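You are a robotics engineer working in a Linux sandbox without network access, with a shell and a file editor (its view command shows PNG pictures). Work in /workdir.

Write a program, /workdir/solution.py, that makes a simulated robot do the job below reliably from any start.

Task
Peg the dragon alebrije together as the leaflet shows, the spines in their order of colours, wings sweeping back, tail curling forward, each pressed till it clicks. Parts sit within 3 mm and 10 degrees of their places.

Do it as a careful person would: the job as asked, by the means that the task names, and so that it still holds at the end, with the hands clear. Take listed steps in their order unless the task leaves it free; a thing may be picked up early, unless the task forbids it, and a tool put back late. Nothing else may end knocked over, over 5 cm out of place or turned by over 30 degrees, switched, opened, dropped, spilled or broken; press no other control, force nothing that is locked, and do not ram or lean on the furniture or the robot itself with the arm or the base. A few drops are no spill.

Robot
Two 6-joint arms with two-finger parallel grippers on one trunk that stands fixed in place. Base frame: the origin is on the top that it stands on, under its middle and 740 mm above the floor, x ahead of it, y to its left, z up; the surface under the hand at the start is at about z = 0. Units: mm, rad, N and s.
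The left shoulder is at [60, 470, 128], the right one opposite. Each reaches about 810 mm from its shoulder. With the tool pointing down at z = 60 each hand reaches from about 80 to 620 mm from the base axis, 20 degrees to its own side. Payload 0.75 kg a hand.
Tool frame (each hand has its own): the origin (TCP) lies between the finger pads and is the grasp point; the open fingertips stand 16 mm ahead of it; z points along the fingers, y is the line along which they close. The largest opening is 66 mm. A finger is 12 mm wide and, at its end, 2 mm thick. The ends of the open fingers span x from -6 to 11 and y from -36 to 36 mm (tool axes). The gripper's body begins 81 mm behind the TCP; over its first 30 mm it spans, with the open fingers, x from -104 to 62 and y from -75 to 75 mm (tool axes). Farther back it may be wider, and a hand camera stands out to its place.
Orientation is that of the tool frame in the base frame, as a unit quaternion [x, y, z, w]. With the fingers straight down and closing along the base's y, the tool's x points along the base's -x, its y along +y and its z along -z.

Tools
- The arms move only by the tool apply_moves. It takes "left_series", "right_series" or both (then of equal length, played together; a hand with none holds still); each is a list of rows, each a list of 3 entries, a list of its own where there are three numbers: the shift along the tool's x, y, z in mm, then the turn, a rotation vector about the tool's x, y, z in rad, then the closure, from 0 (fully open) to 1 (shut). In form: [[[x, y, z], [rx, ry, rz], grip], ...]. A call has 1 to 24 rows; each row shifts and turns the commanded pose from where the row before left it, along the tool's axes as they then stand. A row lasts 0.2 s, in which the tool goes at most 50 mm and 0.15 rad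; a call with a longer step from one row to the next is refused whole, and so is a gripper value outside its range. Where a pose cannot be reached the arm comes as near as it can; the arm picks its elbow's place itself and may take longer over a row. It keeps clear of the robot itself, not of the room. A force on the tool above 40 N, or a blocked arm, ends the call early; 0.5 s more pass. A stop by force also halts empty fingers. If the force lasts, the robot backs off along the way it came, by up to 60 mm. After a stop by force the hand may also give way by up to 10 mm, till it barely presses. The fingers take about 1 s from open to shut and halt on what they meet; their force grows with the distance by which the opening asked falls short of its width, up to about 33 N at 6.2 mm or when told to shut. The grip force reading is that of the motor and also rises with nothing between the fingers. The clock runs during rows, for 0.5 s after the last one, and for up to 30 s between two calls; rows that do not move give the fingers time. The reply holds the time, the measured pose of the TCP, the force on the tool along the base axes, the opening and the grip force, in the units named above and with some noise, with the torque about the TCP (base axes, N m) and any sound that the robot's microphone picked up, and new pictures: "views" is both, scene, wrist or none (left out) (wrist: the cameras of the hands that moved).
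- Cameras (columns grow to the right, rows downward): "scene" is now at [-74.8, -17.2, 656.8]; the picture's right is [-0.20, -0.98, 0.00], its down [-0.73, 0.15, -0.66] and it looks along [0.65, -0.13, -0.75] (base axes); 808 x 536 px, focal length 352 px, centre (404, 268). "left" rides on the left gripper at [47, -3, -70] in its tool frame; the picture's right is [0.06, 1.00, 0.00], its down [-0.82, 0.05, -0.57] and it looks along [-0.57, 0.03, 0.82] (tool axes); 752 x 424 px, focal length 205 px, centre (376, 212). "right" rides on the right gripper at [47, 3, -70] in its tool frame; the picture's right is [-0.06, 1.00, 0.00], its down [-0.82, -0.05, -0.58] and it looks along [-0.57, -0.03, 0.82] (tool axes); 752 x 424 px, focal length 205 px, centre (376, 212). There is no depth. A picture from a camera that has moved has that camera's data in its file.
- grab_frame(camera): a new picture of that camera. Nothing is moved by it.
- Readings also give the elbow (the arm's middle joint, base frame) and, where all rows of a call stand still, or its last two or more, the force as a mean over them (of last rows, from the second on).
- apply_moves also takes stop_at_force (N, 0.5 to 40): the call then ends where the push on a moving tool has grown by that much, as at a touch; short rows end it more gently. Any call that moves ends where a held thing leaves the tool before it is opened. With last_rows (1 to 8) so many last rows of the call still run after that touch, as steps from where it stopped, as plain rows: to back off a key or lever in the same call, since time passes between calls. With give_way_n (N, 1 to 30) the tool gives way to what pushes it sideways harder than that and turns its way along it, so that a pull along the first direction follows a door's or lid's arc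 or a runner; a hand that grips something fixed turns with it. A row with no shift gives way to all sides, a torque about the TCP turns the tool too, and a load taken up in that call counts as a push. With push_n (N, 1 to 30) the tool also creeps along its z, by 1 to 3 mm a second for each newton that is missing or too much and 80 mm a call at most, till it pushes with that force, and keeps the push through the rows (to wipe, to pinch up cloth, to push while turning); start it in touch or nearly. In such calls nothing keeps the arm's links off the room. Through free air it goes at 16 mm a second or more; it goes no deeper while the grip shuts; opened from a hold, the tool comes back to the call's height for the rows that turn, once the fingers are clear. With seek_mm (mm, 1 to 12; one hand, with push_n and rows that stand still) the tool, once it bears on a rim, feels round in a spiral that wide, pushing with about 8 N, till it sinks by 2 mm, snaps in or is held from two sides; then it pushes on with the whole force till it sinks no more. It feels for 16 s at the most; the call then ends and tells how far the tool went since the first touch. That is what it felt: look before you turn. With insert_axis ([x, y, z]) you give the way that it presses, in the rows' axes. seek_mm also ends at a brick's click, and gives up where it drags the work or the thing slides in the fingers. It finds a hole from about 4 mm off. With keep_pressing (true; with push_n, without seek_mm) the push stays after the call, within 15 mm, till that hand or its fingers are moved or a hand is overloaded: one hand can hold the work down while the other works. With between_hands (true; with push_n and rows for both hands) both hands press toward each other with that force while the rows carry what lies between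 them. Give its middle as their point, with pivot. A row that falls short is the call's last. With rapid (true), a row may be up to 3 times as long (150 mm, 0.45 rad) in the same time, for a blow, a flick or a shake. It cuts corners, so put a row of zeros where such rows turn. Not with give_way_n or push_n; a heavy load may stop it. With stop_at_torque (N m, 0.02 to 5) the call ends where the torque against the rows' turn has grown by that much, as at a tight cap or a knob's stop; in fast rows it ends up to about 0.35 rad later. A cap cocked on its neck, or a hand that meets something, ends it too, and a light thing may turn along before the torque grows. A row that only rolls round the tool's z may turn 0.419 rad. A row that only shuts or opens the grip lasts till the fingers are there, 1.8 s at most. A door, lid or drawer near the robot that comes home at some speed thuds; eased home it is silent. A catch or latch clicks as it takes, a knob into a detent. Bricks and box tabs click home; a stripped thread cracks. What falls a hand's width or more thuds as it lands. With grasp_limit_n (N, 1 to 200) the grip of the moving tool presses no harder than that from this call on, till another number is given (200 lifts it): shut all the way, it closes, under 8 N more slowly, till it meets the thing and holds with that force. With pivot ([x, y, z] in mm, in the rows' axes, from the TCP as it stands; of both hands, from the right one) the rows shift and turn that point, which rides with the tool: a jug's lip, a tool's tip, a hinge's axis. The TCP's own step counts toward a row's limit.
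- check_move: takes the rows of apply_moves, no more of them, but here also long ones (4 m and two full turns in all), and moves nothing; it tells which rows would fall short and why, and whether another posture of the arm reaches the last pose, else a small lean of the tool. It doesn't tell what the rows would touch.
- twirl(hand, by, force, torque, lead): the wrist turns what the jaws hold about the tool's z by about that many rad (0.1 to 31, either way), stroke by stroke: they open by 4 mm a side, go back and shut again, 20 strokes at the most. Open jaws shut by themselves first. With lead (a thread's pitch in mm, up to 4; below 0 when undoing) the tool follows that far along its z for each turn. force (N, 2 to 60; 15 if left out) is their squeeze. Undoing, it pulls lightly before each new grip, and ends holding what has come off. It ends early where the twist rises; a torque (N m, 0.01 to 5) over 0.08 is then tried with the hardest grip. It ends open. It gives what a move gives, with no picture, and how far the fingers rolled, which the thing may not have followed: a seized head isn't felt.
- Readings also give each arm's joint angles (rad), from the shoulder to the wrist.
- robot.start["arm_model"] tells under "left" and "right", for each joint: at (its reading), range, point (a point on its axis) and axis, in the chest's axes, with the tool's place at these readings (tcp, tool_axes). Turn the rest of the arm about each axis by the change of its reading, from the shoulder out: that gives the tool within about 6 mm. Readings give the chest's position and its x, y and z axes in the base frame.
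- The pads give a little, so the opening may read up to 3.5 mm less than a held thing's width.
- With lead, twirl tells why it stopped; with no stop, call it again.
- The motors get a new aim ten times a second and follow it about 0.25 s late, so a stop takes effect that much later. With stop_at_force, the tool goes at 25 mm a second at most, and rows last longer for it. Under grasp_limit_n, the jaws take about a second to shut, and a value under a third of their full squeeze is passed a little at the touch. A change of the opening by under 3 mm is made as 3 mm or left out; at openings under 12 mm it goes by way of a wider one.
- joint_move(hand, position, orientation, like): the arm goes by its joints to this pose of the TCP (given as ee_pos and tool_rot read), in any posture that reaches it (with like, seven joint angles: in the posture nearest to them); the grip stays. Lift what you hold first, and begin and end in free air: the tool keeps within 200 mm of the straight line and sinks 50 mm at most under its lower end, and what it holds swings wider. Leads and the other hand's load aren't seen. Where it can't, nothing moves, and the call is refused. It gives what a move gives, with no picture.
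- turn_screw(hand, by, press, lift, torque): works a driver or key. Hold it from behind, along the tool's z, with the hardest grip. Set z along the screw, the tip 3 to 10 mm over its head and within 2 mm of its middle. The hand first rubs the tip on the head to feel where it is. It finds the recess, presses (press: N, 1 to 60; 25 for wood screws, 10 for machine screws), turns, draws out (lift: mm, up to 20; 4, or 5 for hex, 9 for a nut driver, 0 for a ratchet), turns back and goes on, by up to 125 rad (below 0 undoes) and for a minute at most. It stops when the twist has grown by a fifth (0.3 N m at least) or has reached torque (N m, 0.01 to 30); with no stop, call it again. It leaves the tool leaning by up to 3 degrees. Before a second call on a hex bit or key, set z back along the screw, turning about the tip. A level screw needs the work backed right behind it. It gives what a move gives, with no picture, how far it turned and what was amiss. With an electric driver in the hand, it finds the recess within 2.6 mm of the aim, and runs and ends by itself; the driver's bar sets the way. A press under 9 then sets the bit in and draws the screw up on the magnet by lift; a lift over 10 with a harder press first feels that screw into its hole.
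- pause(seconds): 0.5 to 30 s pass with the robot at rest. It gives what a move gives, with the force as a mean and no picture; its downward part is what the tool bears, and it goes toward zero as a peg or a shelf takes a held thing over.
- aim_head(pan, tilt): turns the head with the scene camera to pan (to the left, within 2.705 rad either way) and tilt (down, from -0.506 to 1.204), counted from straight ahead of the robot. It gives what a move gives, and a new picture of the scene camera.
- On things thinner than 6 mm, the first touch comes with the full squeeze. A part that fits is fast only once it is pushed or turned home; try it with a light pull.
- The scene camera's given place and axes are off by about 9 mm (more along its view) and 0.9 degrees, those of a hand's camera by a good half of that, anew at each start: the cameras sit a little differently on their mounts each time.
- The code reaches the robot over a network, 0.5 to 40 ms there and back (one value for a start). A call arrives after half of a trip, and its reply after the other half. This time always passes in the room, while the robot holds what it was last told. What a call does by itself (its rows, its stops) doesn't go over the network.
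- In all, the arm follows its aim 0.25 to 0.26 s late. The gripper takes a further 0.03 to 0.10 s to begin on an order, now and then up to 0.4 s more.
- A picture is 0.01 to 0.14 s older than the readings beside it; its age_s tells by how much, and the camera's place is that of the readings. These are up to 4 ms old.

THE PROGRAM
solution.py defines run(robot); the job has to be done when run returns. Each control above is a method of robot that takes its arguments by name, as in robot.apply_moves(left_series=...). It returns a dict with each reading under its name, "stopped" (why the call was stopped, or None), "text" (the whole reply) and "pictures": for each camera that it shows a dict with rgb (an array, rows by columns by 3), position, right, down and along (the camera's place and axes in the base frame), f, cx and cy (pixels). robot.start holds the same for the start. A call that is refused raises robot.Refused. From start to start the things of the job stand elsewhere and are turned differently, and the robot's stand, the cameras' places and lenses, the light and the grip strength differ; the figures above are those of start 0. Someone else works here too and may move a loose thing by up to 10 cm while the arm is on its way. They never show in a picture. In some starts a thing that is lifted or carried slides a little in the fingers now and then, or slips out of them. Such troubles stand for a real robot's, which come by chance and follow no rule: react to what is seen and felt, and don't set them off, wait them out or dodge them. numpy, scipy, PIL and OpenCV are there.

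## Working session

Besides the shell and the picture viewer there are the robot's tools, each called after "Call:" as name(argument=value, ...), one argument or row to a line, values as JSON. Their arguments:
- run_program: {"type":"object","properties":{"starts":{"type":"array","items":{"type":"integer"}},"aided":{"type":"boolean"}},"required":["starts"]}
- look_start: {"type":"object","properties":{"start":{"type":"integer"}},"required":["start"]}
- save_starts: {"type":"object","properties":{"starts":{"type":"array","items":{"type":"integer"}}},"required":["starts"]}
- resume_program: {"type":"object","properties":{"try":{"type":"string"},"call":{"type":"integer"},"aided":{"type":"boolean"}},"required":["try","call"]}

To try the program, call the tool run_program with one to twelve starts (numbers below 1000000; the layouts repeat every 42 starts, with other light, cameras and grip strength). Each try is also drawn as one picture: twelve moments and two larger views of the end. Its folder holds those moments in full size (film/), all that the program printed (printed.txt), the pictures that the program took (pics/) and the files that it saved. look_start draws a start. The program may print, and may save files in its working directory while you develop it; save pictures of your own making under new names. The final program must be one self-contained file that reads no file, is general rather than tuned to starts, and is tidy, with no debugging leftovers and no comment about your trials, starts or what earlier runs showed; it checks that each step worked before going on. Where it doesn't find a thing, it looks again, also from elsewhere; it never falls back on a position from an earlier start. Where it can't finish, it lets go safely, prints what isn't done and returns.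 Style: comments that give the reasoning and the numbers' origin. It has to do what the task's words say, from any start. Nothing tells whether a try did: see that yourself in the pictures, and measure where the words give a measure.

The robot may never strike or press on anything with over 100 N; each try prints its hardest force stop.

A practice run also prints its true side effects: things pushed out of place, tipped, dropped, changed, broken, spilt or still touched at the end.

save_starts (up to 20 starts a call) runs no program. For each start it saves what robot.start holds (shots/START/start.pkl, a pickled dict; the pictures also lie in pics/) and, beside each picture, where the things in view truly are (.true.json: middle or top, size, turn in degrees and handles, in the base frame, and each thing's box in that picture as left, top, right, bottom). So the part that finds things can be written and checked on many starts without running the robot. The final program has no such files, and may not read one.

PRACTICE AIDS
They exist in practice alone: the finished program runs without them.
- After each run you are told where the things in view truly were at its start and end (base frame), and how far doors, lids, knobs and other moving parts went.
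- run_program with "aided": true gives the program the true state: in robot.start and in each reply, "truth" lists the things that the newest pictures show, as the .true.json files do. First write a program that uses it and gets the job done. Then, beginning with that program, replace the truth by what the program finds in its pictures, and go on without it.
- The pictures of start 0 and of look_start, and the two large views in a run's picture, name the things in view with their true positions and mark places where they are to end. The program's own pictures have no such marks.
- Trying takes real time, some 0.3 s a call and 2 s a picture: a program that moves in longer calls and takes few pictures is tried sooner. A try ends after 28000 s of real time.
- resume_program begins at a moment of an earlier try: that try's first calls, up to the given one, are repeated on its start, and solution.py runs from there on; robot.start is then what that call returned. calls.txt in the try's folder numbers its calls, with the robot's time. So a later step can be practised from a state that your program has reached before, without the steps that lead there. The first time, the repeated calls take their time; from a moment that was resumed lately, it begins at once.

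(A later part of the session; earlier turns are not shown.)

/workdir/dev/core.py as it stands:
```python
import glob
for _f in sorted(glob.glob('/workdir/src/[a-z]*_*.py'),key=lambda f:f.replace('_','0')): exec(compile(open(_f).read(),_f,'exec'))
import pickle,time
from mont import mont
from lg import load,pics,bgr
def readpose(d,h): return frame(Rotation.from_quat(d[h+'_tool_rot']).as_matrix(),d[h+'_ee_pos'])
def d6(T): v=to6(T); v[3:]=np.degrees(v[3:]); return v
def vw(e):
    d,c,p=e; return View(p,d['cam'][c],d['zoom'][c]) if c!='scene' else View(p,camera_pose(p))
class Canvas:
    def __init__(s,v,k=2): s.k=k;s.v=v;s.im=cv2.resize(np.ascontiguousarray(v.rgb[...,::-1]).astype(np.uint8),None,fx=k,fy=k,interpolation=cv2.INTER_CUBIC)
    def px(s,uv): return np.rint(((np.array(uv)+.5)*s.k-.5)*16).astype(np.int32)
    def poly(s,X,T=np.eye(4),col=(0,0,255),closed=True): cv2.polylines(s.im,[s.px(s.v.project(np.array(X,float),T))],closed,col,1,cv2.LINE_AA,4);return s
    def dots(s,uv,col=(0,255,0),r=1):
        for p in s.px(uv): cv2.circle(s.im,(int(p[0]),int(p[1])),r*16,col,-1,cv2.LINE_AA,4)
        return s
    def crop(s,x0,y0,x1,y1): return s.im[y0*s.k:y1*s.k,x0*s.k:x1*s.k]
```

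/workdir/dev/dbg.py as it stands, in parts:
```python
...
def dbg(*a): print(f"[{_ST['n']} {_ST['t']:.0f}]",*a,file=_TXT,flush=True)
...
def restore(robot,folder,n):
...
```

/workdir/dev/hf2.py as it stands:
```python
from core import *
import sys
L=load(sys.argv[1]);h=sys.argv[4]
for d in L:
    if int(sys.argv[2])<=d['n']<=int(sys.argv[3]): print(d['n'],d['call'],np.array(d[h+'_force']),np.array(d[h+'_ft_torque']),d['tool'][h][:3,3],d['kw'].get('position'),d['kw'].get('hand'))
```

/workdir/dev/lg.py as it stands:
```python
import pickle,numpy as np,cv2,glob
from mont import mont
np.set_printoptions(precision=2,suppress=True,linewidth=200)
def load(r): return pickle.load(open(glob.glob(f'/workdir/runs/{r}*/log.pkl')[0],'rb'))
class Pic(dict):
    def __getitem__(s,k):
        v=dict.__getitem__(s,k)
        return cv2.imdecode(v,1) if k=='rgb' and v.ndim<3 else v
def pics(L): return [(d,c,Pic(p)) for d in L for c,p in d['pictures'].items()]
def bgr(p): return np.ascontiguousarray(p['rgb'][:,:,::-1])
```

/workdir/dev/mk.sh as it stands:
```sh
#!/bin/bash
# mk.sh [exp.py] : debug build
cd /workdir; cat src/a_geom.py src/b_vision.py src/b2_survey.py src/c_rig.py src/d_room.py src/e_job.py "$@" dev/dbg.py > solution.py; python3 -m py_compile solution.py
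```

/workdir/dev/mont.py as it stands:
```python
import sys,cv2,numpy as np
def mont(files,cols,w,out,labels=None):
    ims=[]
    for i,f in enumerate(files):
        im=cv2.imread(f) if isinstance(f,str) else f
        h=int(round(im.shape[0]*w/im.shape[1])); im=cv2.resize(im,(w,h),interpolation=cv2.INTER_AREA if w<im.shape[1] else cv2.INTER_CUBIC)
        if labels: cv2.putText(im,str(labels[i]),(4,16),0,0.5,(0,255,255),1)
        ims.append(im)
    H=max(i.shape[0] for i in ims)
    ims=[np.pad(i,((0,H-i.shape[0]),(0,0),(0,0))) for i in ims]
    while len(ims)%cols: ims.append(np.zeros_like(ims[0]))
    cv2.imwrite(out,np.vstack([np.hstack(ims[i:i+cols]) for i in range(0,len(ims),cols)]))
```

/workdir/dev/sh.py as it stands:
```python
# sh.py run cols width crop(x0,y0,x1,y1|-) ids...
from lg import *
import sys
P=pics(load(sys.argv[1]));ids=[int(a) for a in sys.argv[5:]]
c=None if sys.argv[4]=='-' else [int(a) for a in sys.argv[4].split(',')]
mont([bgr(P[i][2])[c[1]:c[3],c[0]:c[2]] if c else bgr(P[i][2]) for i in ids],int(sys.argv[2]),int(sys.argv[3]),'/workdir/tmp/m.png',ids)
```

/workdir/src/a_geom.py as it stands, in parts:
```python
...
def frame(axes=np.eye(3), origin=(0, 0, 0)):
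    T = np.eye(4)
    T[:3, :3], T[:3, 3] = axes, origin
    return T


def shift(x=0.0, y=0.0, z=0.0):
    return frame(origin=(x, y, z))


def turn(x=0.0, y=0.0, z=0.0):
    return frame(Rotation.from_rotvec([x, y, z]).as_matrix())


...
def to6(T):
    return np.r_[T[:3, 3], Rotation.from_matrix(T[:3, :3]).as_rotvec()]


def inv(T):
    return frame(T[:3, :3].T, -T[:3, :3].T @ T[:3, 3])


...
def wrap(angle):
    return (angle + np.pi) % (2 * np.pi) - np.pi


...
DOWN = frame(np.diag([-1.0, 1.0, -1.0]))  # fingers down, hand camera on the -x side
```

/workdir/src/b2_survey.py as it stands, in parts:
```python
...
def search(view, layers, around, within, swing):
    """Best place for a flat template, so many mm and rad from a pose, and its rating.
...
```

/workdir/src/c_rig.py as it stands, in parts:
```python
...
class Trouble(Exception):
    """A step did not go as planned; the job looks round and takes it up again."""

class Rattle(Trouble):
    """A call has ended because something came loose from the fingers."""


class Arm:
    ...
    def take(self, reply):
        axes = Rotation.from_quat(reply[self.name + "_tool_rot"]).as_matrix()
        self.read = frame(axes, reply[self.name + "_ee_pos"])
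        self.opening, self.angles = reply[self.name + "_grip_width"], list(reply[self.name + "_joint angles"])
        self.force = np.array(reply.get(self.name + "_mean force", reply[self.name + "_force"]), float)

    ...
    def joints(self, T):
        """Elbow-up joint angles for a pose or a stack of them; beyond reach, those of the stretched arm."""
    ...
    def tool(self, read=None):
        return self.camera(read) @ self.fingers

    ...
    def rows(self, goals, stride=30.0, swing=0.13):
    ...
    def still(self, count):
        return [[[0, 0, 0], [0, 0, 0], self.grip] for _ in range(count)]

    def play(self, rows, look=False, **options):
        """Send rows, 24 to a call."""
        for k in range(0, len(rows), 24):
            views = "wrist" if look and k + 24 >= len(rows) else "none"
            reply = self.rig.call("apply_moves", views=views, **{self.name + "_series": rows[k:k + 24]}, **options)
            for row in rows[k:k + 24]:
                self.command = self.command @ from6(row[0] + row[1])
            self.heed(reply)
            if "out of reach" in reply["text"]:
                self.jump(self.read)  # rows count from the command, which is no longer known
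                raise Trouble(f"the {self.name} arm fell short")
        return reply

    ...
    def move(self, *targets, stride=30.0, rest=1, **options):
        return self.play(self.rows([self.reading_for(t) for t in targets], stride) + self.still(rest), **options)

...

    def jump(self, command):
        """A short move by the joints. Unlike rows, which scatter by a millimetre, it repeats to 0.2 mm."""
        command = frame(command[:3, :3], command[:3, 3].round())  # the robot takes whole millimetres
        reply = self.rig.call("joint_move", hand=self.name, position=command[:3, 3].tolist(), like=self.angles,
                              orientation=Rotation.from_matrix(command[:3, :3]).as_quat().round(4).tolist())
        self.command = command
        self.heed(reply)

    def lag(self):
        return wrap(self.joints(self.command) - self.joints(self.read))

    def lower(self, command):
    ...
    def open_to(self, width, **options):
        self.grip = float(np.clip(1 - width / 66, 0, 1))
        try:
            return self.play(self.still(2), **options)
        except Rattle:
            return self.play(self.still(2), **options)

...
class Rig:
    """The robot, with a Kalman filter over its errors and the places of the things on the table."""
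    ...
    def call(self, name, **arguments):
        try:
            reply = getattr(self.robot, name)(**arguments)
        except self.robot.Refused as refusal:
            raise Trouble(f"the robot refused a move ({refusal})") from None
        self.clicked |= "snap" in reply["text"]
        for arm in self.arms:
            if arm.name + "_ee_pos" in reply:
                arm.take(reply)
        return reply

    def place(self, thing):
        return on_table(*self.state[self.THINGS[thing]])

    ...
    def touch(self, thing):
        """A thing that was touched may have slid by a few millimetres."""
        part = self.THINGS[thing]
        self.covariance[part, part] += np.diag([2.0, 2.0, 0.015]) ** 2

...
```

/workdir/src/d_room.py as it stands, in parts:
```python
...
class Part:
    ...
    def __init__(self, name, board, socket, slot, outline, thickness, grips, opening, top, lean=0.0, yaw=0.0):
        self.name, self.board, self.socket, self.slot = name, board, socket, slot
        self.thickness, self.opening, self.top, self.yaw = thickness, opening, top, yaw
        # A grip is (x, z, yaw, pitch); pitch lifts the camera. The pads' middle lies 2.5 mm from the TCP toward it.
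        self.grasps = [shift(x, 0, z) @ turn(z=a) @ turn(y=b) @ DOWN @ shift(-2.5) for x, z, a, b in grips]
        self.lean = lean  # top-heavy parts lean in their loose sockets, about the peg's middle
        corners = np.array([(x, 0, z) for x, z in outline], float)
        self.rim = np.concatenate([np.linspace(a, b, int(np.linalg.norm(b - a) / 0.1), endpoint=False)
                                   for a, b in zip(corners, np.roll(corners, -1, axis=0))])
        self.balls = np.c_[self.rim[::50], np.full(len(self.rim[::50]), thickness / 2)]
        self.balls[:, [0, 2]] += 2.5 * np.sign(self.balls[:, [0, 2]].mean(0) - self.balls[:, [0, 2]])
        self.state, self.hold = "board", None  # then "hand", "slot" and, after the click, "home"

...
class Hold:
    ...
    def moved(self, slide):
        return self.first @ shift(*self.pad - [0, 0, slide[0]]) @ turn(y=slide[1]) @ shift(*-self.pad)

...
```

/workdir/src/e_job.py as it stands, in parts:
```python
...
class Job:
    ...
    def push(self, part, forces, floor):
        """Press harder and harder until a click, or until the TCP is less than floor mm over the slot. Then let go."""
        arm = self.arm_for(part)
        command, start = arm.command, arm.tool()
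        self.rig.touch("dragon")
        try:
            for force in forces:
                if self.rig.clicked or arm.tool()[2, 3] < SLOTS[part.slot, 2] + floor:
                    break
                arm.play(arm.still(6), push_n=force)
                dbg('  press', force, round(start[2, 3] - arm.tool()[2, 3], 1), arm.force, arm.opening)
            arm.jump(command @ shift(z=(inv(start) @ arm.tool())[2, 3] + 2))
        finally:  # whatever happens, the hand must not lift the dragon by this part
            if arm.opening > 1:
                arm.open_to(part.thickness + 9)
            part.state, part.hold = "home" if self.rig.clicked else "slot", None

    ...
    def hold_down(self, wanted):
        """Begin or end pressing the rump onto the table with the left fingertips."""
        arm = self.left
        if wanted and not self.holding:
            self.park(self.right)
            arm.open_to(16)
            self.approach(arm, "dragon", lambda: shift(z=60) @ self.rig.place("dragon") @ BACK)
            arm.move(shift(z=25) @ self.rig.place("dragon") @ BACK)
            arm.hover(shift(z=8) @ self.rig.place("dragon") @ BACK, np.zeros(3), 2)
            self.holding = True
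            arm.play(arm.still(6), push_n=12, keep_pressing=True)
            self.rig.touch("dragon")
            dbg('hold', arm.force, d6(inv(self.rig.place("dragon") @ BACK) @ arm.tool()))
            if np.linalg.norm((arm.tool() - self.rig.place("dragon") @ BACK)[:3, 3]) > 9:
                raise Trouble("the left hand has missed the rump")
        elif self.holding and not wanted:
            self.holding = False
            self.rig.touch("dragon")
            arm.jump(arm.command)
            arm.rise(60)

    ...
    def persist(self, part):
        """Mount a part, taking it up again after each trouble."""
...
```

View /workdir/tmp/m.png

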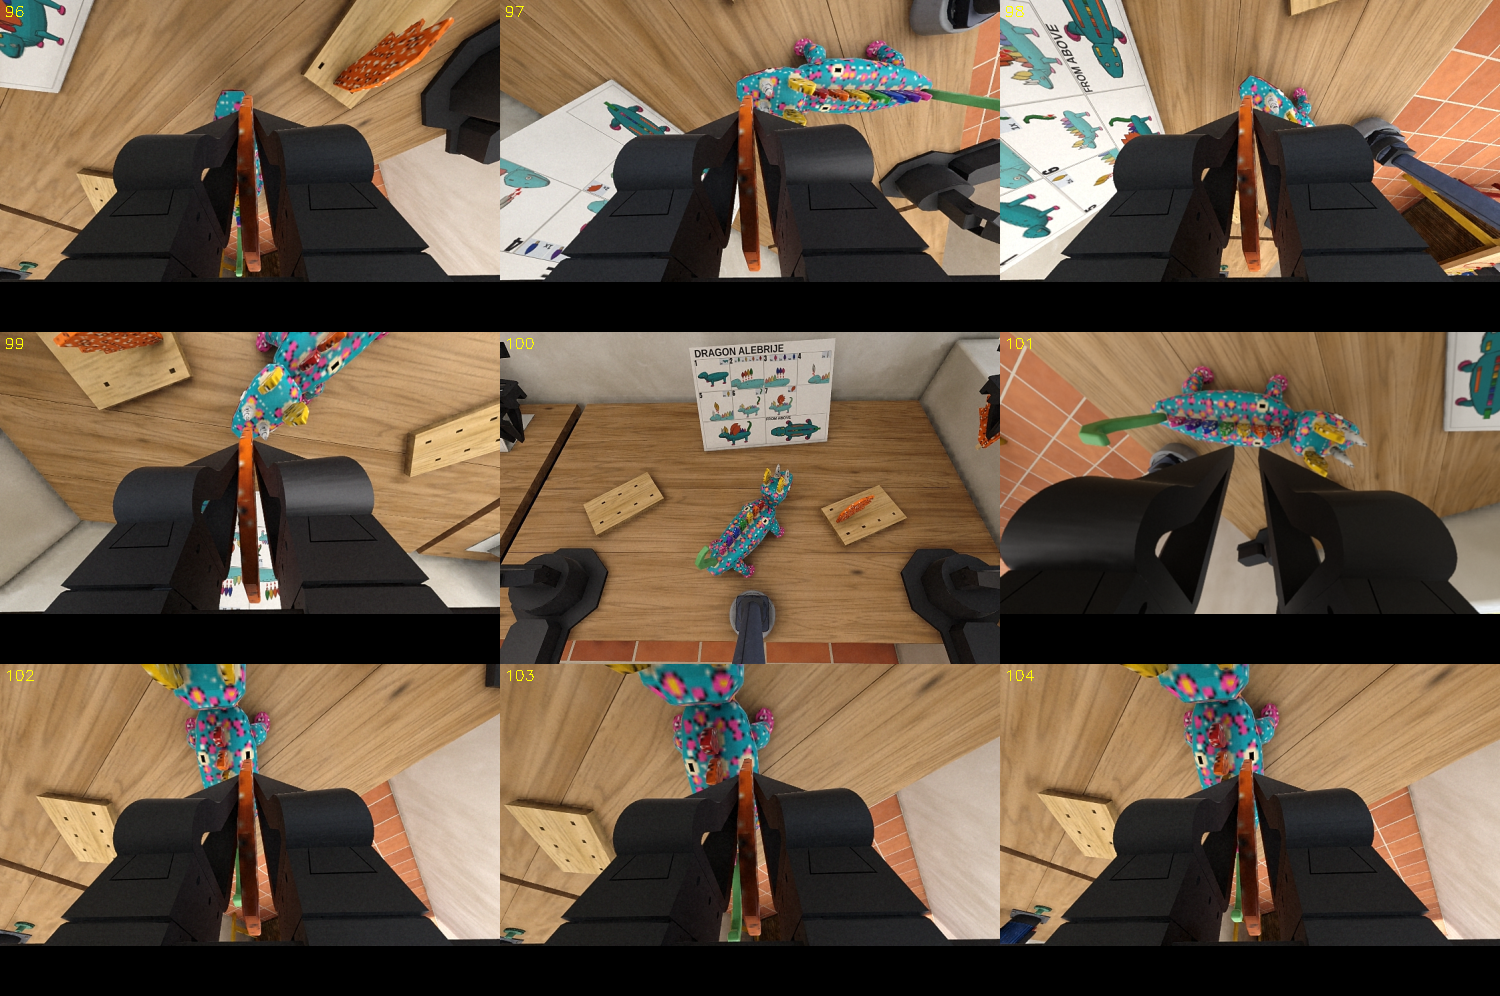

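```bash
cd /workdir; grep -n "===== tail" runs/042_start38/dbg.txt | head -2; n=$(grep -n "===== tail" runs/042_start38/dbg.txt | head -1 | cut -d: -f1); sed -n "$((n)),$((n+48))p" runs/042_start38/dbg.txt | grep -v "PIC\|right board" | cut -c1-150; cd dev; python - <<'E'
from core import *
L=load('042_start38')
for d in L:
    if 425<d['n']<473:
        t=[t for t in d.get('truth') or [] if 'body' in t['name']]
        if d['n']>443 and d['n']<462 or t: print(d['n'],d['call'],d['tool']['right'][:3,3].round(),np.array(d['right_force']),d['right_grip_width'],t and (t[0]['centre'],t[0]['yaw'],t[0]['tilt']))
E
```

```text
379:[419 618] ===== tail board
[419 618] ===== tail board
[419 618] room tail 57
[423 622]   travel left [288.57 473.5  298.04] room 41 0
[425 627]   travel right [ 311.15 -353.48  166.96] room 77 0
[432 636]   hover [[-0.5, 0.9, -0.4], [0.5, 0.4, -0.2]] [ 0.23  0.27 -0.03]
[433 638] closed 11.1 [-0.2  -0.52  2.34] [-0.22 -0.86  0.1  -0.08 -0.37  0.12]
[437 641]   held 0.97 [0.5  0.57] [-0.38 -0.43  0.57] 11.1
[437 641]   board 45 0
[437 641]   travel right [203.46   0.44 193.48] room 102 0
[439 650]   held 0.95 [0.5  0.57] [-0.38 -0.43  0.57] 11.1
[439 650] right dragon innov [ 0.45  3.16  0.16  0.03  0.06 -1.07] True -> [332.13 -78.7  147.2 ]
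[441 653]   held 0.94 [0.5  0.57] [-0.38 -0.43  0.57] 11.1
[441 653] right dragon innov [ 0.05  0.23 -0.34  0.06  0.11  0.07] True -> [332.01 -78.7  147.23]
[445 656]   hover [[-0.9, -0.2, -0.5], [-0.0, -0.3, -0.0]] [0.04 0.05 0.4 ]
[449 660] PECK tail (0, 0) 2 [-4.02  3.38  1.2   4.53  1.8   5.53  0.9   7.23  1.6 ]
[450 661]   press 8 5.3 [3.29 8.55 6.63] 11.1
[451 663] REPLY None ['heard: snap']
[451 663]   press 13 6.7 [ 2.01  4.23 13.44] 11.1
[456 668] ===== wing board
[456 668] room wing 52
[457 669]   travel right [ 274.76 -227.76  145.11] room 69 0
[465 683]   hover [[-1.8, 1.1, -0.5], [0.0, -0.2, 0.6]] [-0.04  0.1   0.27]
[466 684] closed 5.7 [1.01 0.08 5.4 ] [ 0.46 -0.55  1.37 -0.02  0.19  0.35]
[470 688]   held 0.96 [0. 0.] [-0. -0.  0.] 5.7
[470 688]   board 39 9
[470 688]   travel right [ 320.79 -109.39  197.2 ] room 84 0
[472 697]   held 0.82 [0. 0.] [-0. -0.  0.] 5.7
[472 697] NOT SEEN dragon
[472 697]   travel right [318.37 -95.73 239.19] room 86 0
[473 701] NOT SEEN dragon
[473 701]   travel right [332.74 -98.06 239.23] room 80 0
426 apply_moves [ 315. -358.  166.] [0.2 0.5 3.2] 23.8 ([332.0, -77.0, 62.0], 147.0, 0)
427 apply_moves [ 315. -356.   95.] [1.2 1.5 4.3] 23.8 ([332.0, -77.0, 62.0], 147.0, 0)
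428 apply_moves [ 315. -356.   95.] [1.1 0.  3. ] 23.8 ([332.0, -77.0, 62.0], 147.0, 0)
429 joint_move [ 317. -360.   71.] [0.3 0.6 3.5] 23.8 ([332.0, -77.0, 62.0], 147.0, 0)
430 joint_move [ 316. -357.   56.] [0.7 0.  3.1] 23.8 ([332.0, -77.0, 62.0], 147.0, 0)
431 joint_move [ 312. -359.   63.] [ 0.5  0.7 -6. ] 23.8 ([332.0, -77.0, 62.0], 147.0, 0)
432 joint_move [ 315. -357.   55.] [ 1.2 -1.   3.7] 23.8 ([332.0, -77.0, 62.0], 147.0, 0)
433 apply_moves [ 315. -357.   55.] [-0.5 -1.   1.3] 11.1 ([332.0, -77.0, 62.0], 147.0, 0)
434 joint_move [ 315. -356.   55.] [-2.4 -1.3  5.3] 11.1 ([332.0, -77.0, 62.0], 147.0, 0)
435 joint_move [ 316. -355.   60.] [ 0.4  0.2 -6.8] 11.1 ([332.0, -77.0, 62.0], 147.0, 0)
436 joint_move [ 317. -354.   74.] [ 0.7  0.3 -4.6] 11.1 ([332.0, -77.0, 62.0], 147.0, 0)
437 apply_moves [ 320. -355.  136.] [ 0.3  0.3 -5. ] 11.1 ([332.0, -77.0, 62.0], 147.0, 0)
438 apply_moves [ 246. -118.  250.] [-4.9 -8.3 -4.9] 11.1 ([332.0, -77.0, 62.0], 147.0, 0)
439 apply_moves [207.   2. 176.] [ 5.2 16.9  3.9] 11.1 ([332.0, -77.0, 62.0], 147.0, 0)
440 apply_moves [207.   2. 137.] [ 4.8 15.1  0.8] 11.1 ([332.0, -77.0, 62.0], 147.0, 0)
441 apply_moves [207.   2. 137.] [ 4.9 14.8  0.8] 11.1 ([332.0, -77.0, 62.0], 147.0, 0)
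442 joint_move [208.   3. 149.] [ 4.8 14.7  2.1] 11.1 ([332.0, -77.0, 62.0], 147.0, 0)
443 joint_move [207.   3. 135.] [ 4.9 12.5  1.3] 11.1 ([332.0, -77.0, 62.0], 147.0, 0)
444 joint_move [207.   1. 144.] [ 0.3  3.4 -5.5] 11.1 ([332.0, -77.0, 62.0], 147.0, 0)
445 joint_move [206.   3. 134.] [ 4.9 13.7  1.8] 11.1 ([332.0, -77.0, 62.0], 147.0, 0)
446 joint_move [206.   2. 127.] [ 3.5 12.3  1.2] 11.1 ([332.0, -77.0, 62.0], 147.0, 0)
447 joint_move [206.   2. 125.] [ 4.7 12.   1.8] 11.1 ([332.0, -77.0, 62.0], 147.0, 0)
448 joint_move [207.   2. 124.] [ 4.2 10.5  0.9] 11.1 ([332.0, -77.0, 62.0], 147.0, 0)
449 joint_move [207.   2. 123.] [ 4.8 10.8  1.6] 11.1 ([332.0, -77.0, 62.0], 147.0, 0)
450 apply_moves [206.   1. 117.] [ 3.4  6.2 10.3] 11.1 ([332.0, -77.0, 62.0], 147.0, 0)
451 apply_moves [205.   2. 116.] [ 1.   2.9 14.7] 11.1 ([331.0, -76.0, 63.0], 147.0, 1)
452 joint_move [205.  -1. 117.] [ -4.3 -10.6  -4.5] 11.1 ([331.0, -78.0, 62.0], 148.0, 0)
453 apply_moves [204.  -0. 118.] [-2.2 -6.2  0. ] 21.1 ([331.0, -78.0, 62.0], 148.0, 0)
454 joint_move [205.   3. 126.] [ 0.5 -2.9 -3.9] 21.1 ([331.0, -78.0, 62.0], 148.0, 0)
455 joint_move [205.   3. 138.] [ 0.7 -1.  -4.2] 21.1 ([331.0, -78.0, 62.0], 148.0, 0)
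456 apply_moves [207.   7. 263.] [ -5.1 -17.7 -11.8] 21.1 ([262.0, -37.0, 84.0], 144.0, 32)
457 apply_moves [206.   7. 263.] [-2.8 -7.8 -6.1] 17.0 ([261.0, -36.0, 84.0], 143.0, 32)
458 apply_moves [ 265. -180.  250.] [6.4 7.2 4.5] 17.0 ([212.0, 0.0, 62.0], 143.0, 0)
459 apply_moves [ 279. -228.  144.] [0.8 0.5 3.8] 17.0 ([212.0, 0.0, 62.0], 143.0, 0)
460 apply_moves [ 277. -229.   94.] [0.3 0.8 5. ] 17.0 ([212.0, 0.0, 62.0], 143.0, 0)
461 apply_moves [ 277. -229.   94.] [ 0.3 -0.1  2.3] 17.0 ([212.0, 0.0, 62.0], 143.0, 0)
462 joint_move [ 282. -231.   72.] [0.3 1.4 3.9] 17.0 ([212.0, 0.0, 62.0], 143.0, 0)
463 joint_move [ 280. -230.   56.] [0.9 0.2 3.6] 17.0 ([212.0, 0.0, 62.0], 143.0, 0)
464 joint_move [ 276. -233.   62.] [ 0.7 -0.3 -5.6] 17.0 ([212.0, 0.0, 62.0], 143.0, 0)
465 joint_move [ 279. -229.   55.] [1.6 0.5 3.4] 17.0 ([212.0, 0.0, 62.0], 143.0, 0)
466 apply_moves [ 278. -228.   54.] [1.7 0.8 6. ] 5.7 ([212.0, 0.0, 62.0], 143.0, 0)
467 joint_move [ 277. -228.   54.] [-3.  -3.   1.6] 5.7 ([212.0, 0.0, 62.0], 143.0, 0)
468 joint_move [ 277. -226.   59.] [ 2.1  1.1 -6.1] 5.7 ([212.0, 0.0, 62.0], 143.0, 0)
469 joint_move [ 278. -226.   73.] [ 0.2  0.3 -6.8] 5.7 ([212.0, 0.0, 62.0], 143.0, 0)
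470 apply_moves [ 280. -225.  135.] [ 1.7  0.6 -5.6] 5.7 ([212.0, 0.0, 62.0], 143.0, 0)
471 apply_moves [ 311. -150.  249.] [-5.5 -8.6 -5.4] 5.7 ([212.0, 0.0, 62.0], 143.0, 0)
472 apply_moves [ 328. -110.  184.] [ 7.3 10.3  2.9] 5.7 ([212.0, 0.0, 62.0], 143.0, 0)
```

```bash
cd /workdir/dev; cat > ev.py <<'E'
from core import *
import re,glob,sys
# hidden events: tilts and shoves of dragon / boards, from the truth
for g in sys.argv[1:]:
  for f in sorted(glob.glob(f'/workdir/runs/{g}')):
    L=pickle.load(open(f+'/log.pkl','rb'));ev={};name='cal'
    for l in open(f+'/dbg.txt'):
        if not l.startswith('['): continue
        n=int(l[1:].split()[0]);w=l.split(']')[1].split()
        if w and w[0] not in('PIC','REPLY'): ev.setdefault(n,name[:3]+':'+(w[0] if w[0]!='=====' else 'end'))
        if '=====' in l: name=w[1]
    out=[];last={};lastn={}
    for d in L:
        nxt=ev.get(min([k for k in ev if k>=d['n']],default=0),'');prv=ev.get(max([k for k in ev if k<d['n']],default=0),'')
        for t in d.get('truth') or []:
            if 'body' in t['name'] or 'board' in t['name']:
                k=t['name'][0];c=np.array(t['centre']);o=last.get(k)
                if o is not None and 'slid' not in nxt and 'slid' not in prv and not('dragon' in nxt and k=='d'):
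                    mv=np.linalg.norm(c-o[0])+abs(wrap(np.radians(t['yaw']-o[1])))*100
                    if mv>8 or t['tilt']>max(o[2],2): out.append(f"{d['n']}{k} {nxt} mv{mv:.0f} t{t['tilt']}")
                last[k]=c,t['yaw'],t['tilt']
    print(f.split('/')[-1],'; '.join(out)[:330])
E
python ev.py '038_*' '041_*' '042_*'
```

```text
038_start10 456d tai:press mv5 t4; 457d tai:press mv9 t8; 458d tai:end mv16 t1
038_start11 
038_start12 493d tai:press mv7 t5; 494d tai:press mv15 t11; 495d tai:end mv17 t5
038_start14 106d ora:left mv9 t0; 551d tai:press mv6 t3; 552d tai:press mv10 t7; 553d tai:end mv16 t0
038_start16 504d tai:press mv13 t6; 505d tai:end mv9 t3
038_start27 255d pin:press mv7 t5; 256d pin:end mv14 t1
038_start7 
038_start9 15d cal:NOT mv50 t0; 16d cal:NOT mv9 t0
041_start15 70d red:press mv4 t3; 71d red:end mv8 t0; 475d tai:press mv5 t3
041_start17 
041_start18 
041_start19 
041_start20 265d pur:end mv10 t0
041_start21 
041_start22 
041_start23 
041_start24 
041_start25 
041_start26 107d red:end mv12 t0
041_start9 100d ora:end mv10 t1
042_start24 70d red:press mv4 t4; 71d red:end mv8 t1
042_start28 72d red:end mv9 t0; 508d tai:press mv6 t4; 509d tai:end mv8 t0
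042_start29 60d red:press mv3 t3; 61d red:end mv10 t0; 496d tai:press mv7 t4
042_start31 
042_start32 
042_start33 494d tai:press mv5 t3; 495d tai:press mv7 t6; 496d tai:end mv14 t0
042_start34 481d tai:press mv5 t3
042_start35 644d tai:press mv4 t3
042_start36 502d tai:press mv5 t4; 503d tai:press mv7 t7; 504d tai:end mv16 t0
042_start38 456d tai:end mv90 t32; 458d win:right mv65 t0
042_start39 
042_start40 
```

```bash
cd /workdir/dev; cat > tp.py <<'E'
from core import *
import re,glob,sys
# tp.py NAME GLOBS: in-grip presses: outward.tailward, per step: force, radial reading, dragon tilt
for g in sys.argv[2:]:
  for f in sorted(glob.glob(f'/workdir/runs/{g}')):
    L={d['n']:d for d in pickle.load(open(f+'/log.pkl','rb'))};name='';o=[];c=None
    for l in open(f+'/dbg.txt'):
        if '=====' in l: name=l.split('=====')[1].split()[0]
        if ' press ' in l and name==sys.argv[1]:
            n=int(l[1:].split()[0]);d=L[n];h=list(d['rows'])[0].split('_')[0];T=d['tool'][h];sh=np.array([60,470 if h=='left' else -470])
            out=T[:2,3]-sh;r=np.linalg.norm(out);out/=r;t=[t for t in d['truth'] if 'body' in t['name']][0];ax=np.array([np.cos(np.radians(t['yaw'])),np.sin(np.radians(t['yaw']))])
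            F=np.array(d.get(h+'_mean force',d[h+'_force']));c=c or f"r{r:.0f} cos{out@ax:+.2f} flip{int(T[:2,0]@ax>0)}"
            o.append(f"{F[2]:.0f}/{F[:2]@out:+.0f}/t{t['tilt']}")
    print(f.split('/')[-1][-11:],c,' '.join(o))
E
python tp.py tail '038_*' '041_*' '042_*' | sort -k3 | grep -v None
```

```text
038_start16 r481 cos+0.18 flip1 10/+4/t0 16/+4/t0 19/+2/t1 22/+1/t6
038_start27 r488 cos+0.22 flip1 8/+3/t1
042_start38 r494 cos+0.27 flip0 7/+9/t0 13/+5/t1
041_start18 r512 cos+0.32 flip0 9/+3/t0
038_start12 r507 cos+0.33 flip0 8/+12/t0 15/+7/t1 18/+6/t5 21/+6/t11
042_start28 r508 cos+0.46 flip0 10/+3/t0 15/+4/t1 17/+4/t4
042_start29 r508 cos+0.47 flip0 10/+2/t0 15/+6/t1 17/+6/t4
041_start25 r516 cos+0.47 flip0 8/+8/t0
042_start39 r508 cos+0.56 flip0 6/+14/t0 13/+8/t1
038_start11 r531 cos+0.57 flip0 5/+16/t0 13/+10/t0
038_start14 r513 cos+0.61 flip0 7/+10/t0 12/+7/t3 15/+4/t7
041_start20 r521 cos+0.73 flip0 7/+14/t0 14/+8/t0
041_start15 r516 cos+0.78 flip0 7/+14/t0 13/+9/t1 17/+9/t3
041_start23 r515 cos+0.89 flip0 8/+13/t0 14/+11/t1
042_start24 r512 cos+0.92 flip0 6/+13/t0 13/+10/t1
041_start9 r516 cos+0.93 flip0 7/+12/t0 13/+9/t2
042_start36 r512 cos+0.94 flip0 6/+12/t0 12/+8/t2 17/+8/t4 21/+8/t7
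038_start7 r513 cos+0.95 flip0 6/+13/t0
042_start33 r507 cos+0.95 flip0 6/+13/t0 13/+10/t1 17/+10/t3 22/+11/t6
042_start31 r503 cos+0.95 flip0 7/+11/t0 13/+9/t1
042_start35 r516 cos+0.96 flip0 6/+13/t0 12/+9/t1 17/+9/t3
038_start10 r513 cos+0.97 flip0 7/+13/t0 13/+11/t2 18/+11/t4 22/+12/t8
038_start9 r523 cos+0.98 flip0 6/+3/t0
041_start21 r525 cos+0.98 flip0 7/+16/t0 15/+10/t0
041_start19 r505 cos+0.98 flip0 7/+9/t0 14/+5/t1 19/+2/t1 26/-2/t1 31/-3/t1
041_start26 r420 cos-0.04 flip1 11/+1/t0 15/-0/t0
042_start32 r410 cos-0.07 flip1 10/+1/t0 15/-0/t0
041_start22 r408 cos-0.10 flip1 11/+1/t0 15/+1/t0 19/-2/t0
041_start17 r402 cos-0.15 flip1 10/+0/t0 16/-2/t0 20/-3/t0 24/-4/t0
042_start34 r391 cos-0.22 flip0 10/-1/t0 15/-2/t1 20/-4/t1 24/-5/t3
```

```bash
cd /workdir; python - <<'E'
p='src/c_rig.py';s=open(p).read()
s=s.replace('''class Rattle(Trouble):''','''class Refusal(Trouble):
    """The robot has refused a call; nothing has moved."""


class Rattle(Trouble):''')
s=s.replace('''raise Trouble(f"the robot refused a move ({refusal})") from None''','''raise Refusal(f"the robot refused a move ({refusal})") from None''')
s=s.replace('''                self.jump(self.read)  # rows count''','''                self.by_joints(self.read)  # rows count''')
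s=s.replace('''    def jump(self, command):
        """A short move by the joints. Unlike rows, which scatter by a millimetre, it repeats to 0.2 mm."""
        command = frame(command[:3, :3], command[:3, 3].round())  # the robot takes whole millimetres
''','''    def jump(self, command):
        """A short move, by the joints: that repeats to 0.2 mm, while rows scatter by a millimetre."""
        try:
            self.by_joints(command)
        except Refusal:  # close to the arm's own foot, only rows are taken
            dbg('REFUSED', command[:3, 3])
            self.play(self.rows([command]) + self.still(1))

    def by_joints(self, command):
        command = frame(command[:3, :3], command[:3, 3].round())  # the robot takes whole millimetres
''')
open(p,'w').write(s)
p='src/e_job.py';s=open(p).read()
s=s.replace("arm.open_to(part.thickness + 9)","arm.open_to(part.thickness + 22)")
s=s.replace("push_n=12, keep_pressing","push_n=7, keep_pressing")
s=s.replace("""        command, start = arm.command, arm.tool()
        self.rig.touch("dragon")
""","""        command, start = arm.command, arm.tool()
        way = (inv(start) @ self.rig.place("dragon"))[:3, :3] @ [-part.slant, 0, -1] / np.hypot(1, part.slant)
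        self.rig.touch("dragon")
""")
s=s.replace("arm.play(arm.still(6), push_n=force)","arm.play(arm.still(6), push_n=force, insert_axis=way.round(3).tolist())")
open(p,'w').write(s)
p='src/d_room.py';s=open(p).read()
s=s.replace("""        self.lean = lean  #""","""        self.slant = 0.35 * (name == "tail")
        self.lean = lean  #""")
open(p,'w').write(s)
E
cat dev/r1.py; grep "===== tail" runs/042_start36/dbg.txt runs/042_start33/dbg.txt; grep "=====" runs/042_start40/dbg.txt | head -3
cat > dev/r1.py <<'E'
def run(robot):
    job=restore(robot,'042_start40',69)
    a=job.left;a.take(robot.start)
    for p in job.parts[1:5]: job.persist(p)
    print([p.state for p in job.parts])
E
bash dev/mk.sh dev/r1.py
```

```text
def run(robot):
    job=restore(robot,'038_start14',289)
    for p in job.parts[:9]: job.persist(p)
runs/042_start36/dbg.txt:[448 644] ===== tail board
runs/042_start33/dbg.txt:[445 643] ===== tail board
[28 90] ===== red spine board
[69 142] ===== orange spine board
[75 153] ===== orange spine board
```

Call:
resume_program(
  try="042_start40",
  call=69,
  aided=true,
)

```text
start 40: the program ran to its end; ended at 407 s after 177 calls; force stops 0; side effects: none; picture: runs/043_start40/film.png
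truly, at the start (base frame, mm): dragon body middle [232.0, 41.0, 62.0], turned 147.0 degrees; red spine middle [263.0, 423.0, 28.0], turned -100.0 degrees; orange spine middle [199.0, 408.0, 31.0], turned -100.0 degrees; yellow spine middle [246.0, 324.0, 34.0], turned -100.0 degrees; green spine middle [182.0, 310.0, 35.0], turned -100.0 degrees; blue spine middle [208.0, 458.0, 34.0], turned -100.0 degrees; purple spine middle [254.0, 374.0, 31.0], turned -100.0 degrees; pink spine middle [191.0, 359.0, 28.0], turned -100.0 degrees; white horn middle [177.0, -262.0, 34.0], turned -126.0 degrees; yellow ear middle [235.0, -180.0, 39.0], turned -126.0 degrees; orange wing middle [249.0, -230.0, 56.0], turned -126.0 degrees; white horn middle [148.0, -302.0, 34.0], turned -126.0 degrees; yellow ear middle [206.0, -221.0, 39.0], turned -126.0 degrees; orange wing middle [281.0, -253.0, 56.0], turned -126.0 degrees; green tail middle [205.0, -334.0, 63.0], turned -126.0 degrees; spine drying board middle [225.0, 379.0, 9.0], turned -100.0 degrees
truly, at the end (base frame, mm): dragon body middle [229.0, 45.0, 62.0], turned 146.0 degrees; orange spine middle [200.0, 409.0, 31.0], turned -100.0 degrees; yellow spine middle [220.0, 51.0, 104.0], turned 146.0 degrees; green spine middle [199.0, 65.0, 105.0], turned 146.0 degrees; blue spine middle [179.0, 78.0, 103.0], turned 146.0 degrees; purple spine middle [255.0, 374.0, 31.0], turned -100.0 degrees; pink spine middle [191.0, 359.0, 28.0], turned -100.0 degrees; white horn middle [177.0, -262.0, 34.0], turned -126.0 degrees; yellow ear middle [235.0, -180.0, 39.0], turned -126.0 degrees; orange wing middle [249.0, -230.0, 56.0], turned -126.0 degrees; white horn middle [148.0, -302.0, 34.0], turned -126.0 degrees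; yellow ear middle [206.0, -221.0, 39.0], turned -126.0 degrees; orange wing middle [281.0, -253.0, 56.0], turned -126.0 degrees; green tail middle [205.0, -334.0, 63.0], turned -126.0 degrees; spine drying board middle [225.0, 379.0, 9.0], turned -100.0 degrees; wing drying board middle [220.0, -262.0, 9.0], turned -126.0 degrees
orange spine: the left arm fell short
orange spine: the left arm fell short
orange spine: the robot refused a move (it found no way there; nothing moved)
orange spine: the left arm fell short
orange spine: the left arm fell short
orange spine: the left arm fell short
blue spine: the left arm fell short
['home', 'board', 'home', 'home', 'home', 'board', 'board', 'board', 'board', 'board', 'board', 'board', 'board', 'board']
```

```bash
cd /workdir; grep -v "PIC\|rough\|survey\|travel" runs/043_start40/dbg.txt | head -16 | cut -c1-330; grep -A14 "===== blue" runs/043_start40/dbg.txt | grep -v "PIC\|rough\|survey\|travel\|innov" | cut -c1-250 | head -24; cd dev; python hf2.py 043_start40 73 80 left;  python sh.py 043_start40 2 752 - 1 2 >/dev/null
```

```text
[69 0] ===== orange spine board
[69 0] room orange spine 73
[72 150] left left board innov [-0.5  -0.69 -0.34 -0.01 -0.02 -0.01] True -> [ 227.41  381.35 -100.45]
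[74 152] left left board innov [-0.57 -0.2   0.01  0.03 -0.08  0.13] True -> [ 227.52  381.68 -100.48]
[75 153] REFUSED [195.86 399.14  41.68]
[76 154] REPLY None ["left hand out of reach, approached as far as the arm can: row 1 (row 1: the arm would meet the robot's body; short by 16.0 mm and 0.0 rad)"]
[77 155] TROUBLE the left arm fell short
[77 155] ===== orange spine board
[80 164] left left board innov [  7.35 -15.15  -0.07   0.05  -0.01  -0.01] True -> [ 227.22  381.22 -100.49]
[81 166] room orange spine 73
[83 172] left left board innov [-0.85 -0.29 -0.06 -0.05  0.03 -0.  ] True -> [ 227.29  381.79 -100.5 ]
[85 174] left left board innov [-0.   -0.07 -0.23 -0.17 -0.09  0.01] True -> [ 227.36  381.89 -100.5 ]
[86 175] REFUSED [196.2  400.11  41.24]
[87 176] REPLY None ["left hand out of reach, approached as far as the arm can: row 1 (row 1: the arm would meet the robot's body; short by 15.0 mm and 0.0 rad)"]
[88 176] TROUBLE the left arm fell short
[88 176] ===== orange spine board
[193 342] ===== blue spine board
[193 342] room blue spine 73
[198 352] REFUSED [206.45 447.39  39.86]
[199 353] REPLY None ["left hand out of reach, approached as far as the arm can: row 1 (row 1: the arm would meet the robot's body; short by 8.0 mm and 0.0 rad)"]
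[200 353] TROUBLE the left arm fell short
[200 353] ===== blue spine board
[204 365] room blue spine 73
73 apply_moves [0.4 0.6 4.5] [ 0.08  0.2  -0.02] [202.38 410.02  80.39] None None
74 apply_moves [-0.4  0.7  4.3] [ 0.08  0.17 -0.03] [202.28 410.12  80.19] None None
75 joint_move [0.8 1.  3.5] [ 0.08  0.16 -0.06] [200.84 406.79  58.62] [194.0, 396.0, 58.0] left
76 apply_moves [1.8 0.5 3.7] [ 0.08  0.19 -0.1 ] [200.64 406.57  58.21] None None
77 joint_move [ 1.7 -2.1  2.4] [0.02 0.06 0.01] [200.32 406.6   57.98] [194.0, 397.0, 58.0] left
78 apply_moves [-3.4  0.2 -5.5] [ 0.03  0.16 -0.02] [288.19 469.87 295.17] None None
79 aim_head [-3.4 -1.5 -4.3] [ 0.02  0.06 -0.01] [288.29 469.86 295.37] None None
80 apply_moves [ 0.3 -0.5  3.8] [ 0.07  0.18 -0.04] [222.37 389.1  157.79] None None
```

View /workdir/tmp/m.png

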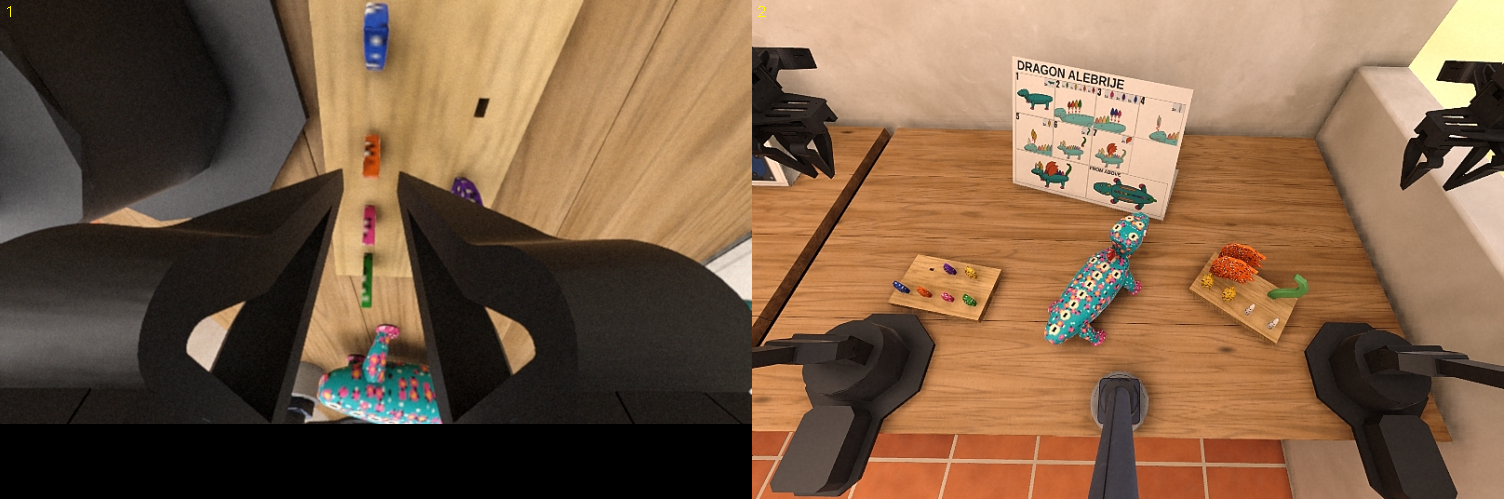

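```bash
cd /workdir; cat > dev/e20.py <<'E'
def run(robot):
    import re
    rig=Rig(robot);a=rig.left
    a.move(shift(290,400,200)@DOWN)
    first=True
    for az,z,pitch,grip in ((-0.4,41,0,.64),(-0.4,56,0,.64),(-0.4,70,0,.64),(-0.4,110,0,.64),(-0.4,160,0,.64),(-1.0,41,0,.64),(-0.4,41,0,1),(-0.4,41,.2,.64),(-0.4,41,-.2,.64)):
        o=[]
        for rel in range(-165,166,15):
            out=np.array([np.cos(az),np.sin(az),0]);P=lambda r,z:shift(*(a.shoulder*[1,1,0]+r*out+[0,0,z]))@turn(z=az+np.radians(rel))@DOWN@turn(y=pitch)
            mid=shift(290,400,200)@turn(z=(az+np.radians(rel))/2)@DOWN
            poses=[mid,P(260,200),P(260,z),P(80,z)];here=a.command;rows=[]
            for T in poses:
                s=to6(inv(here)@T);rows.append([s[:3].round(1).tolist(),s[3:].round(4).tolist(),grip]);here=T
            t=robot.check_move(left_series=rows)['text']
            if first: dbg(t);first=False
            m=re.search(r'row 4[^;]*; short by ([\d.]+)',t);bad=re.search(r'row [123]\b',t)
            o.append('x' if bad or not m else f"{80+float(m[1]):.0f}")
        dbg(az,z,pitch,grip,' '.join(o))
E
bash dev/mk.sh dev/e20.py
```

```text
(no output)
```

Call:
run_program(
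  starts=[40],
  aided=true,
)

```text
start 40: the program ran to its end; ended at 6 s after 208 calls; force stops 0; side effects: none; picture: runs/044_start40/film.png
truly, at the start (base frame, mm): dragon body middle [232.0, 41.0, 62.0], turned 147.0 degrees; red spine middle [263.0, 423.0, 28.0], turned -100.0 degrees; orange spine middle [199.0, 408.0, 31.0], turned -100.0 degrees; yellow spine middle [246.0, 324.0, 34.0], turned -100.0 degrees; green spine middle [182.0, 310.0, 35.0], turned -100.0 degrees; blue spine middle [208.0, 458.0, 34.0], turned -100.0 degrees; purple spine middle [254.0, 374.0, 31.0], turned -100.0 degrees; pink spine middle [191.0, 359.0, 28.0], turned -100.0 degrees; white horn middle [177.0, -262.0, 34.0], turned -126.0 degrees; yellow ear middle [235.0, -180.0, 39.0], turned -126.0 degrees; orange wing middle [249.0, -230.0, 56.0], turned -126.0 degrees; white horn middle [148.0, -302.0, 34.0], turned -126.0 degrees; yellow ear middle [206.0, -221.0, 39.0], turned -126.0 degrees; orange wing middle [281.0, -253.0, 56.0], turned -126.0 degrees; green tail middle [205.0, -334.0, 63.0], turned -126.0 degrees; spine drying board middle [225.0, 379.0, 9.0], turned -100.0 degrees
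truly, at the end (base frame, mm): dragon body middle [232.0, 41.0, 62.0], turned 147.0 degrees; red spine middle [263.0, 423.0, 28.0], turned -100.0 degrees; orange spine middle [199.0, 408.0, 31.0], turned -100.0 degrees; yellow spine middle [246.0, 324.0, 34.0], turned -100.0 degrees; green spine middle [182.0, 310.0, 35.0], turned -100.0 degrees; blue spine middle [208.0, 458.0, 34.0], turned -100.0 degrees; purple spine middle [254.0, 374.0, 31.0], turned -100.0 degrees; pink spine middle [191.0, 359.0, 28.0], turned -100.0 degrees; white horn middle [177.0, -262.0, 34.0], turned -126.0 degrees; yellow ear middle [235.0, -180.0, 39.0], turned -126.0 degrees; orange wing middle [249.0, -230.0, 56.0], turned -126.0 degrees; white horn middle [148.0, -302.0, 34.0], turned -126.0 degrees; yellow ear middle [206.0, -221.0, 39.0], turned -126.0 degrees; orange wing middle [281.0, -253.0, 56.0], turned -126.0 degrees; green tail middle [205.0, -334.0, 63.0], turned -126.0 degrees; spine drying board middle [225.0, 379.0, 9.0], turned -100.0 degrees
```

```bash
cd /workdir; cut -c1-700 runs/044_start40/dbg.txt | head -20
```

```text
[1 2] left hand would fall short: row 4 (row 4: the arm would meet the robot's body; short by 58.0 mm and 0.0 rad; no clear posture reaches the last pose from here)
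[1 2] -0.4 41 0 0.64 138 145 160 173 177 173 173 171 167 154 142 131 135 147 165 174 176 171 172 174 171 156 142
[1 2] -0.4 56 0 0.64 134 138 155 165 170 167 167 166 162 151 136 125 127 139 155 165 170 168 166 165 161 150 137
[1 2] -0.4 70 0 0.64 125 132 147 157 161 161 160 160 156 146 133 124 125 136 151 158 163 162 160 158 154 144 131
[1 2] -0.4 110 0 0.64 x x 89 94 99 100 99 98 97 90 x x x 86 94 98 101 101 98 96 93 84 x
[1 2] -0.4 160 0 0.64 x x x x x x x x x x x x x x x x x x x x x x x
[1 2] -1.0 41 0 0.64 142 156 168 174 170 171 174 169 157 145 129 128 142 158 169 174 171 171 174 166 154 144 138
[1 2] -0.4 41 0 1 138 145 160 173 177 173 173 171 167 154 142 131 135 147 165 174 176 171 172 174 171 156 142
[1 2] -0.4 41 0.2 0.64 174 157 171 180 180 173 172 166 157 143 132 122 124 138 152 165 170 170 172 179 179 167 170
[1 2] -0.4 41 -0.2 0.64 124 136 151 165 171 173 174 180 180 169 156 143 149 162 177 183 180 169 169 169 162 145 132
```

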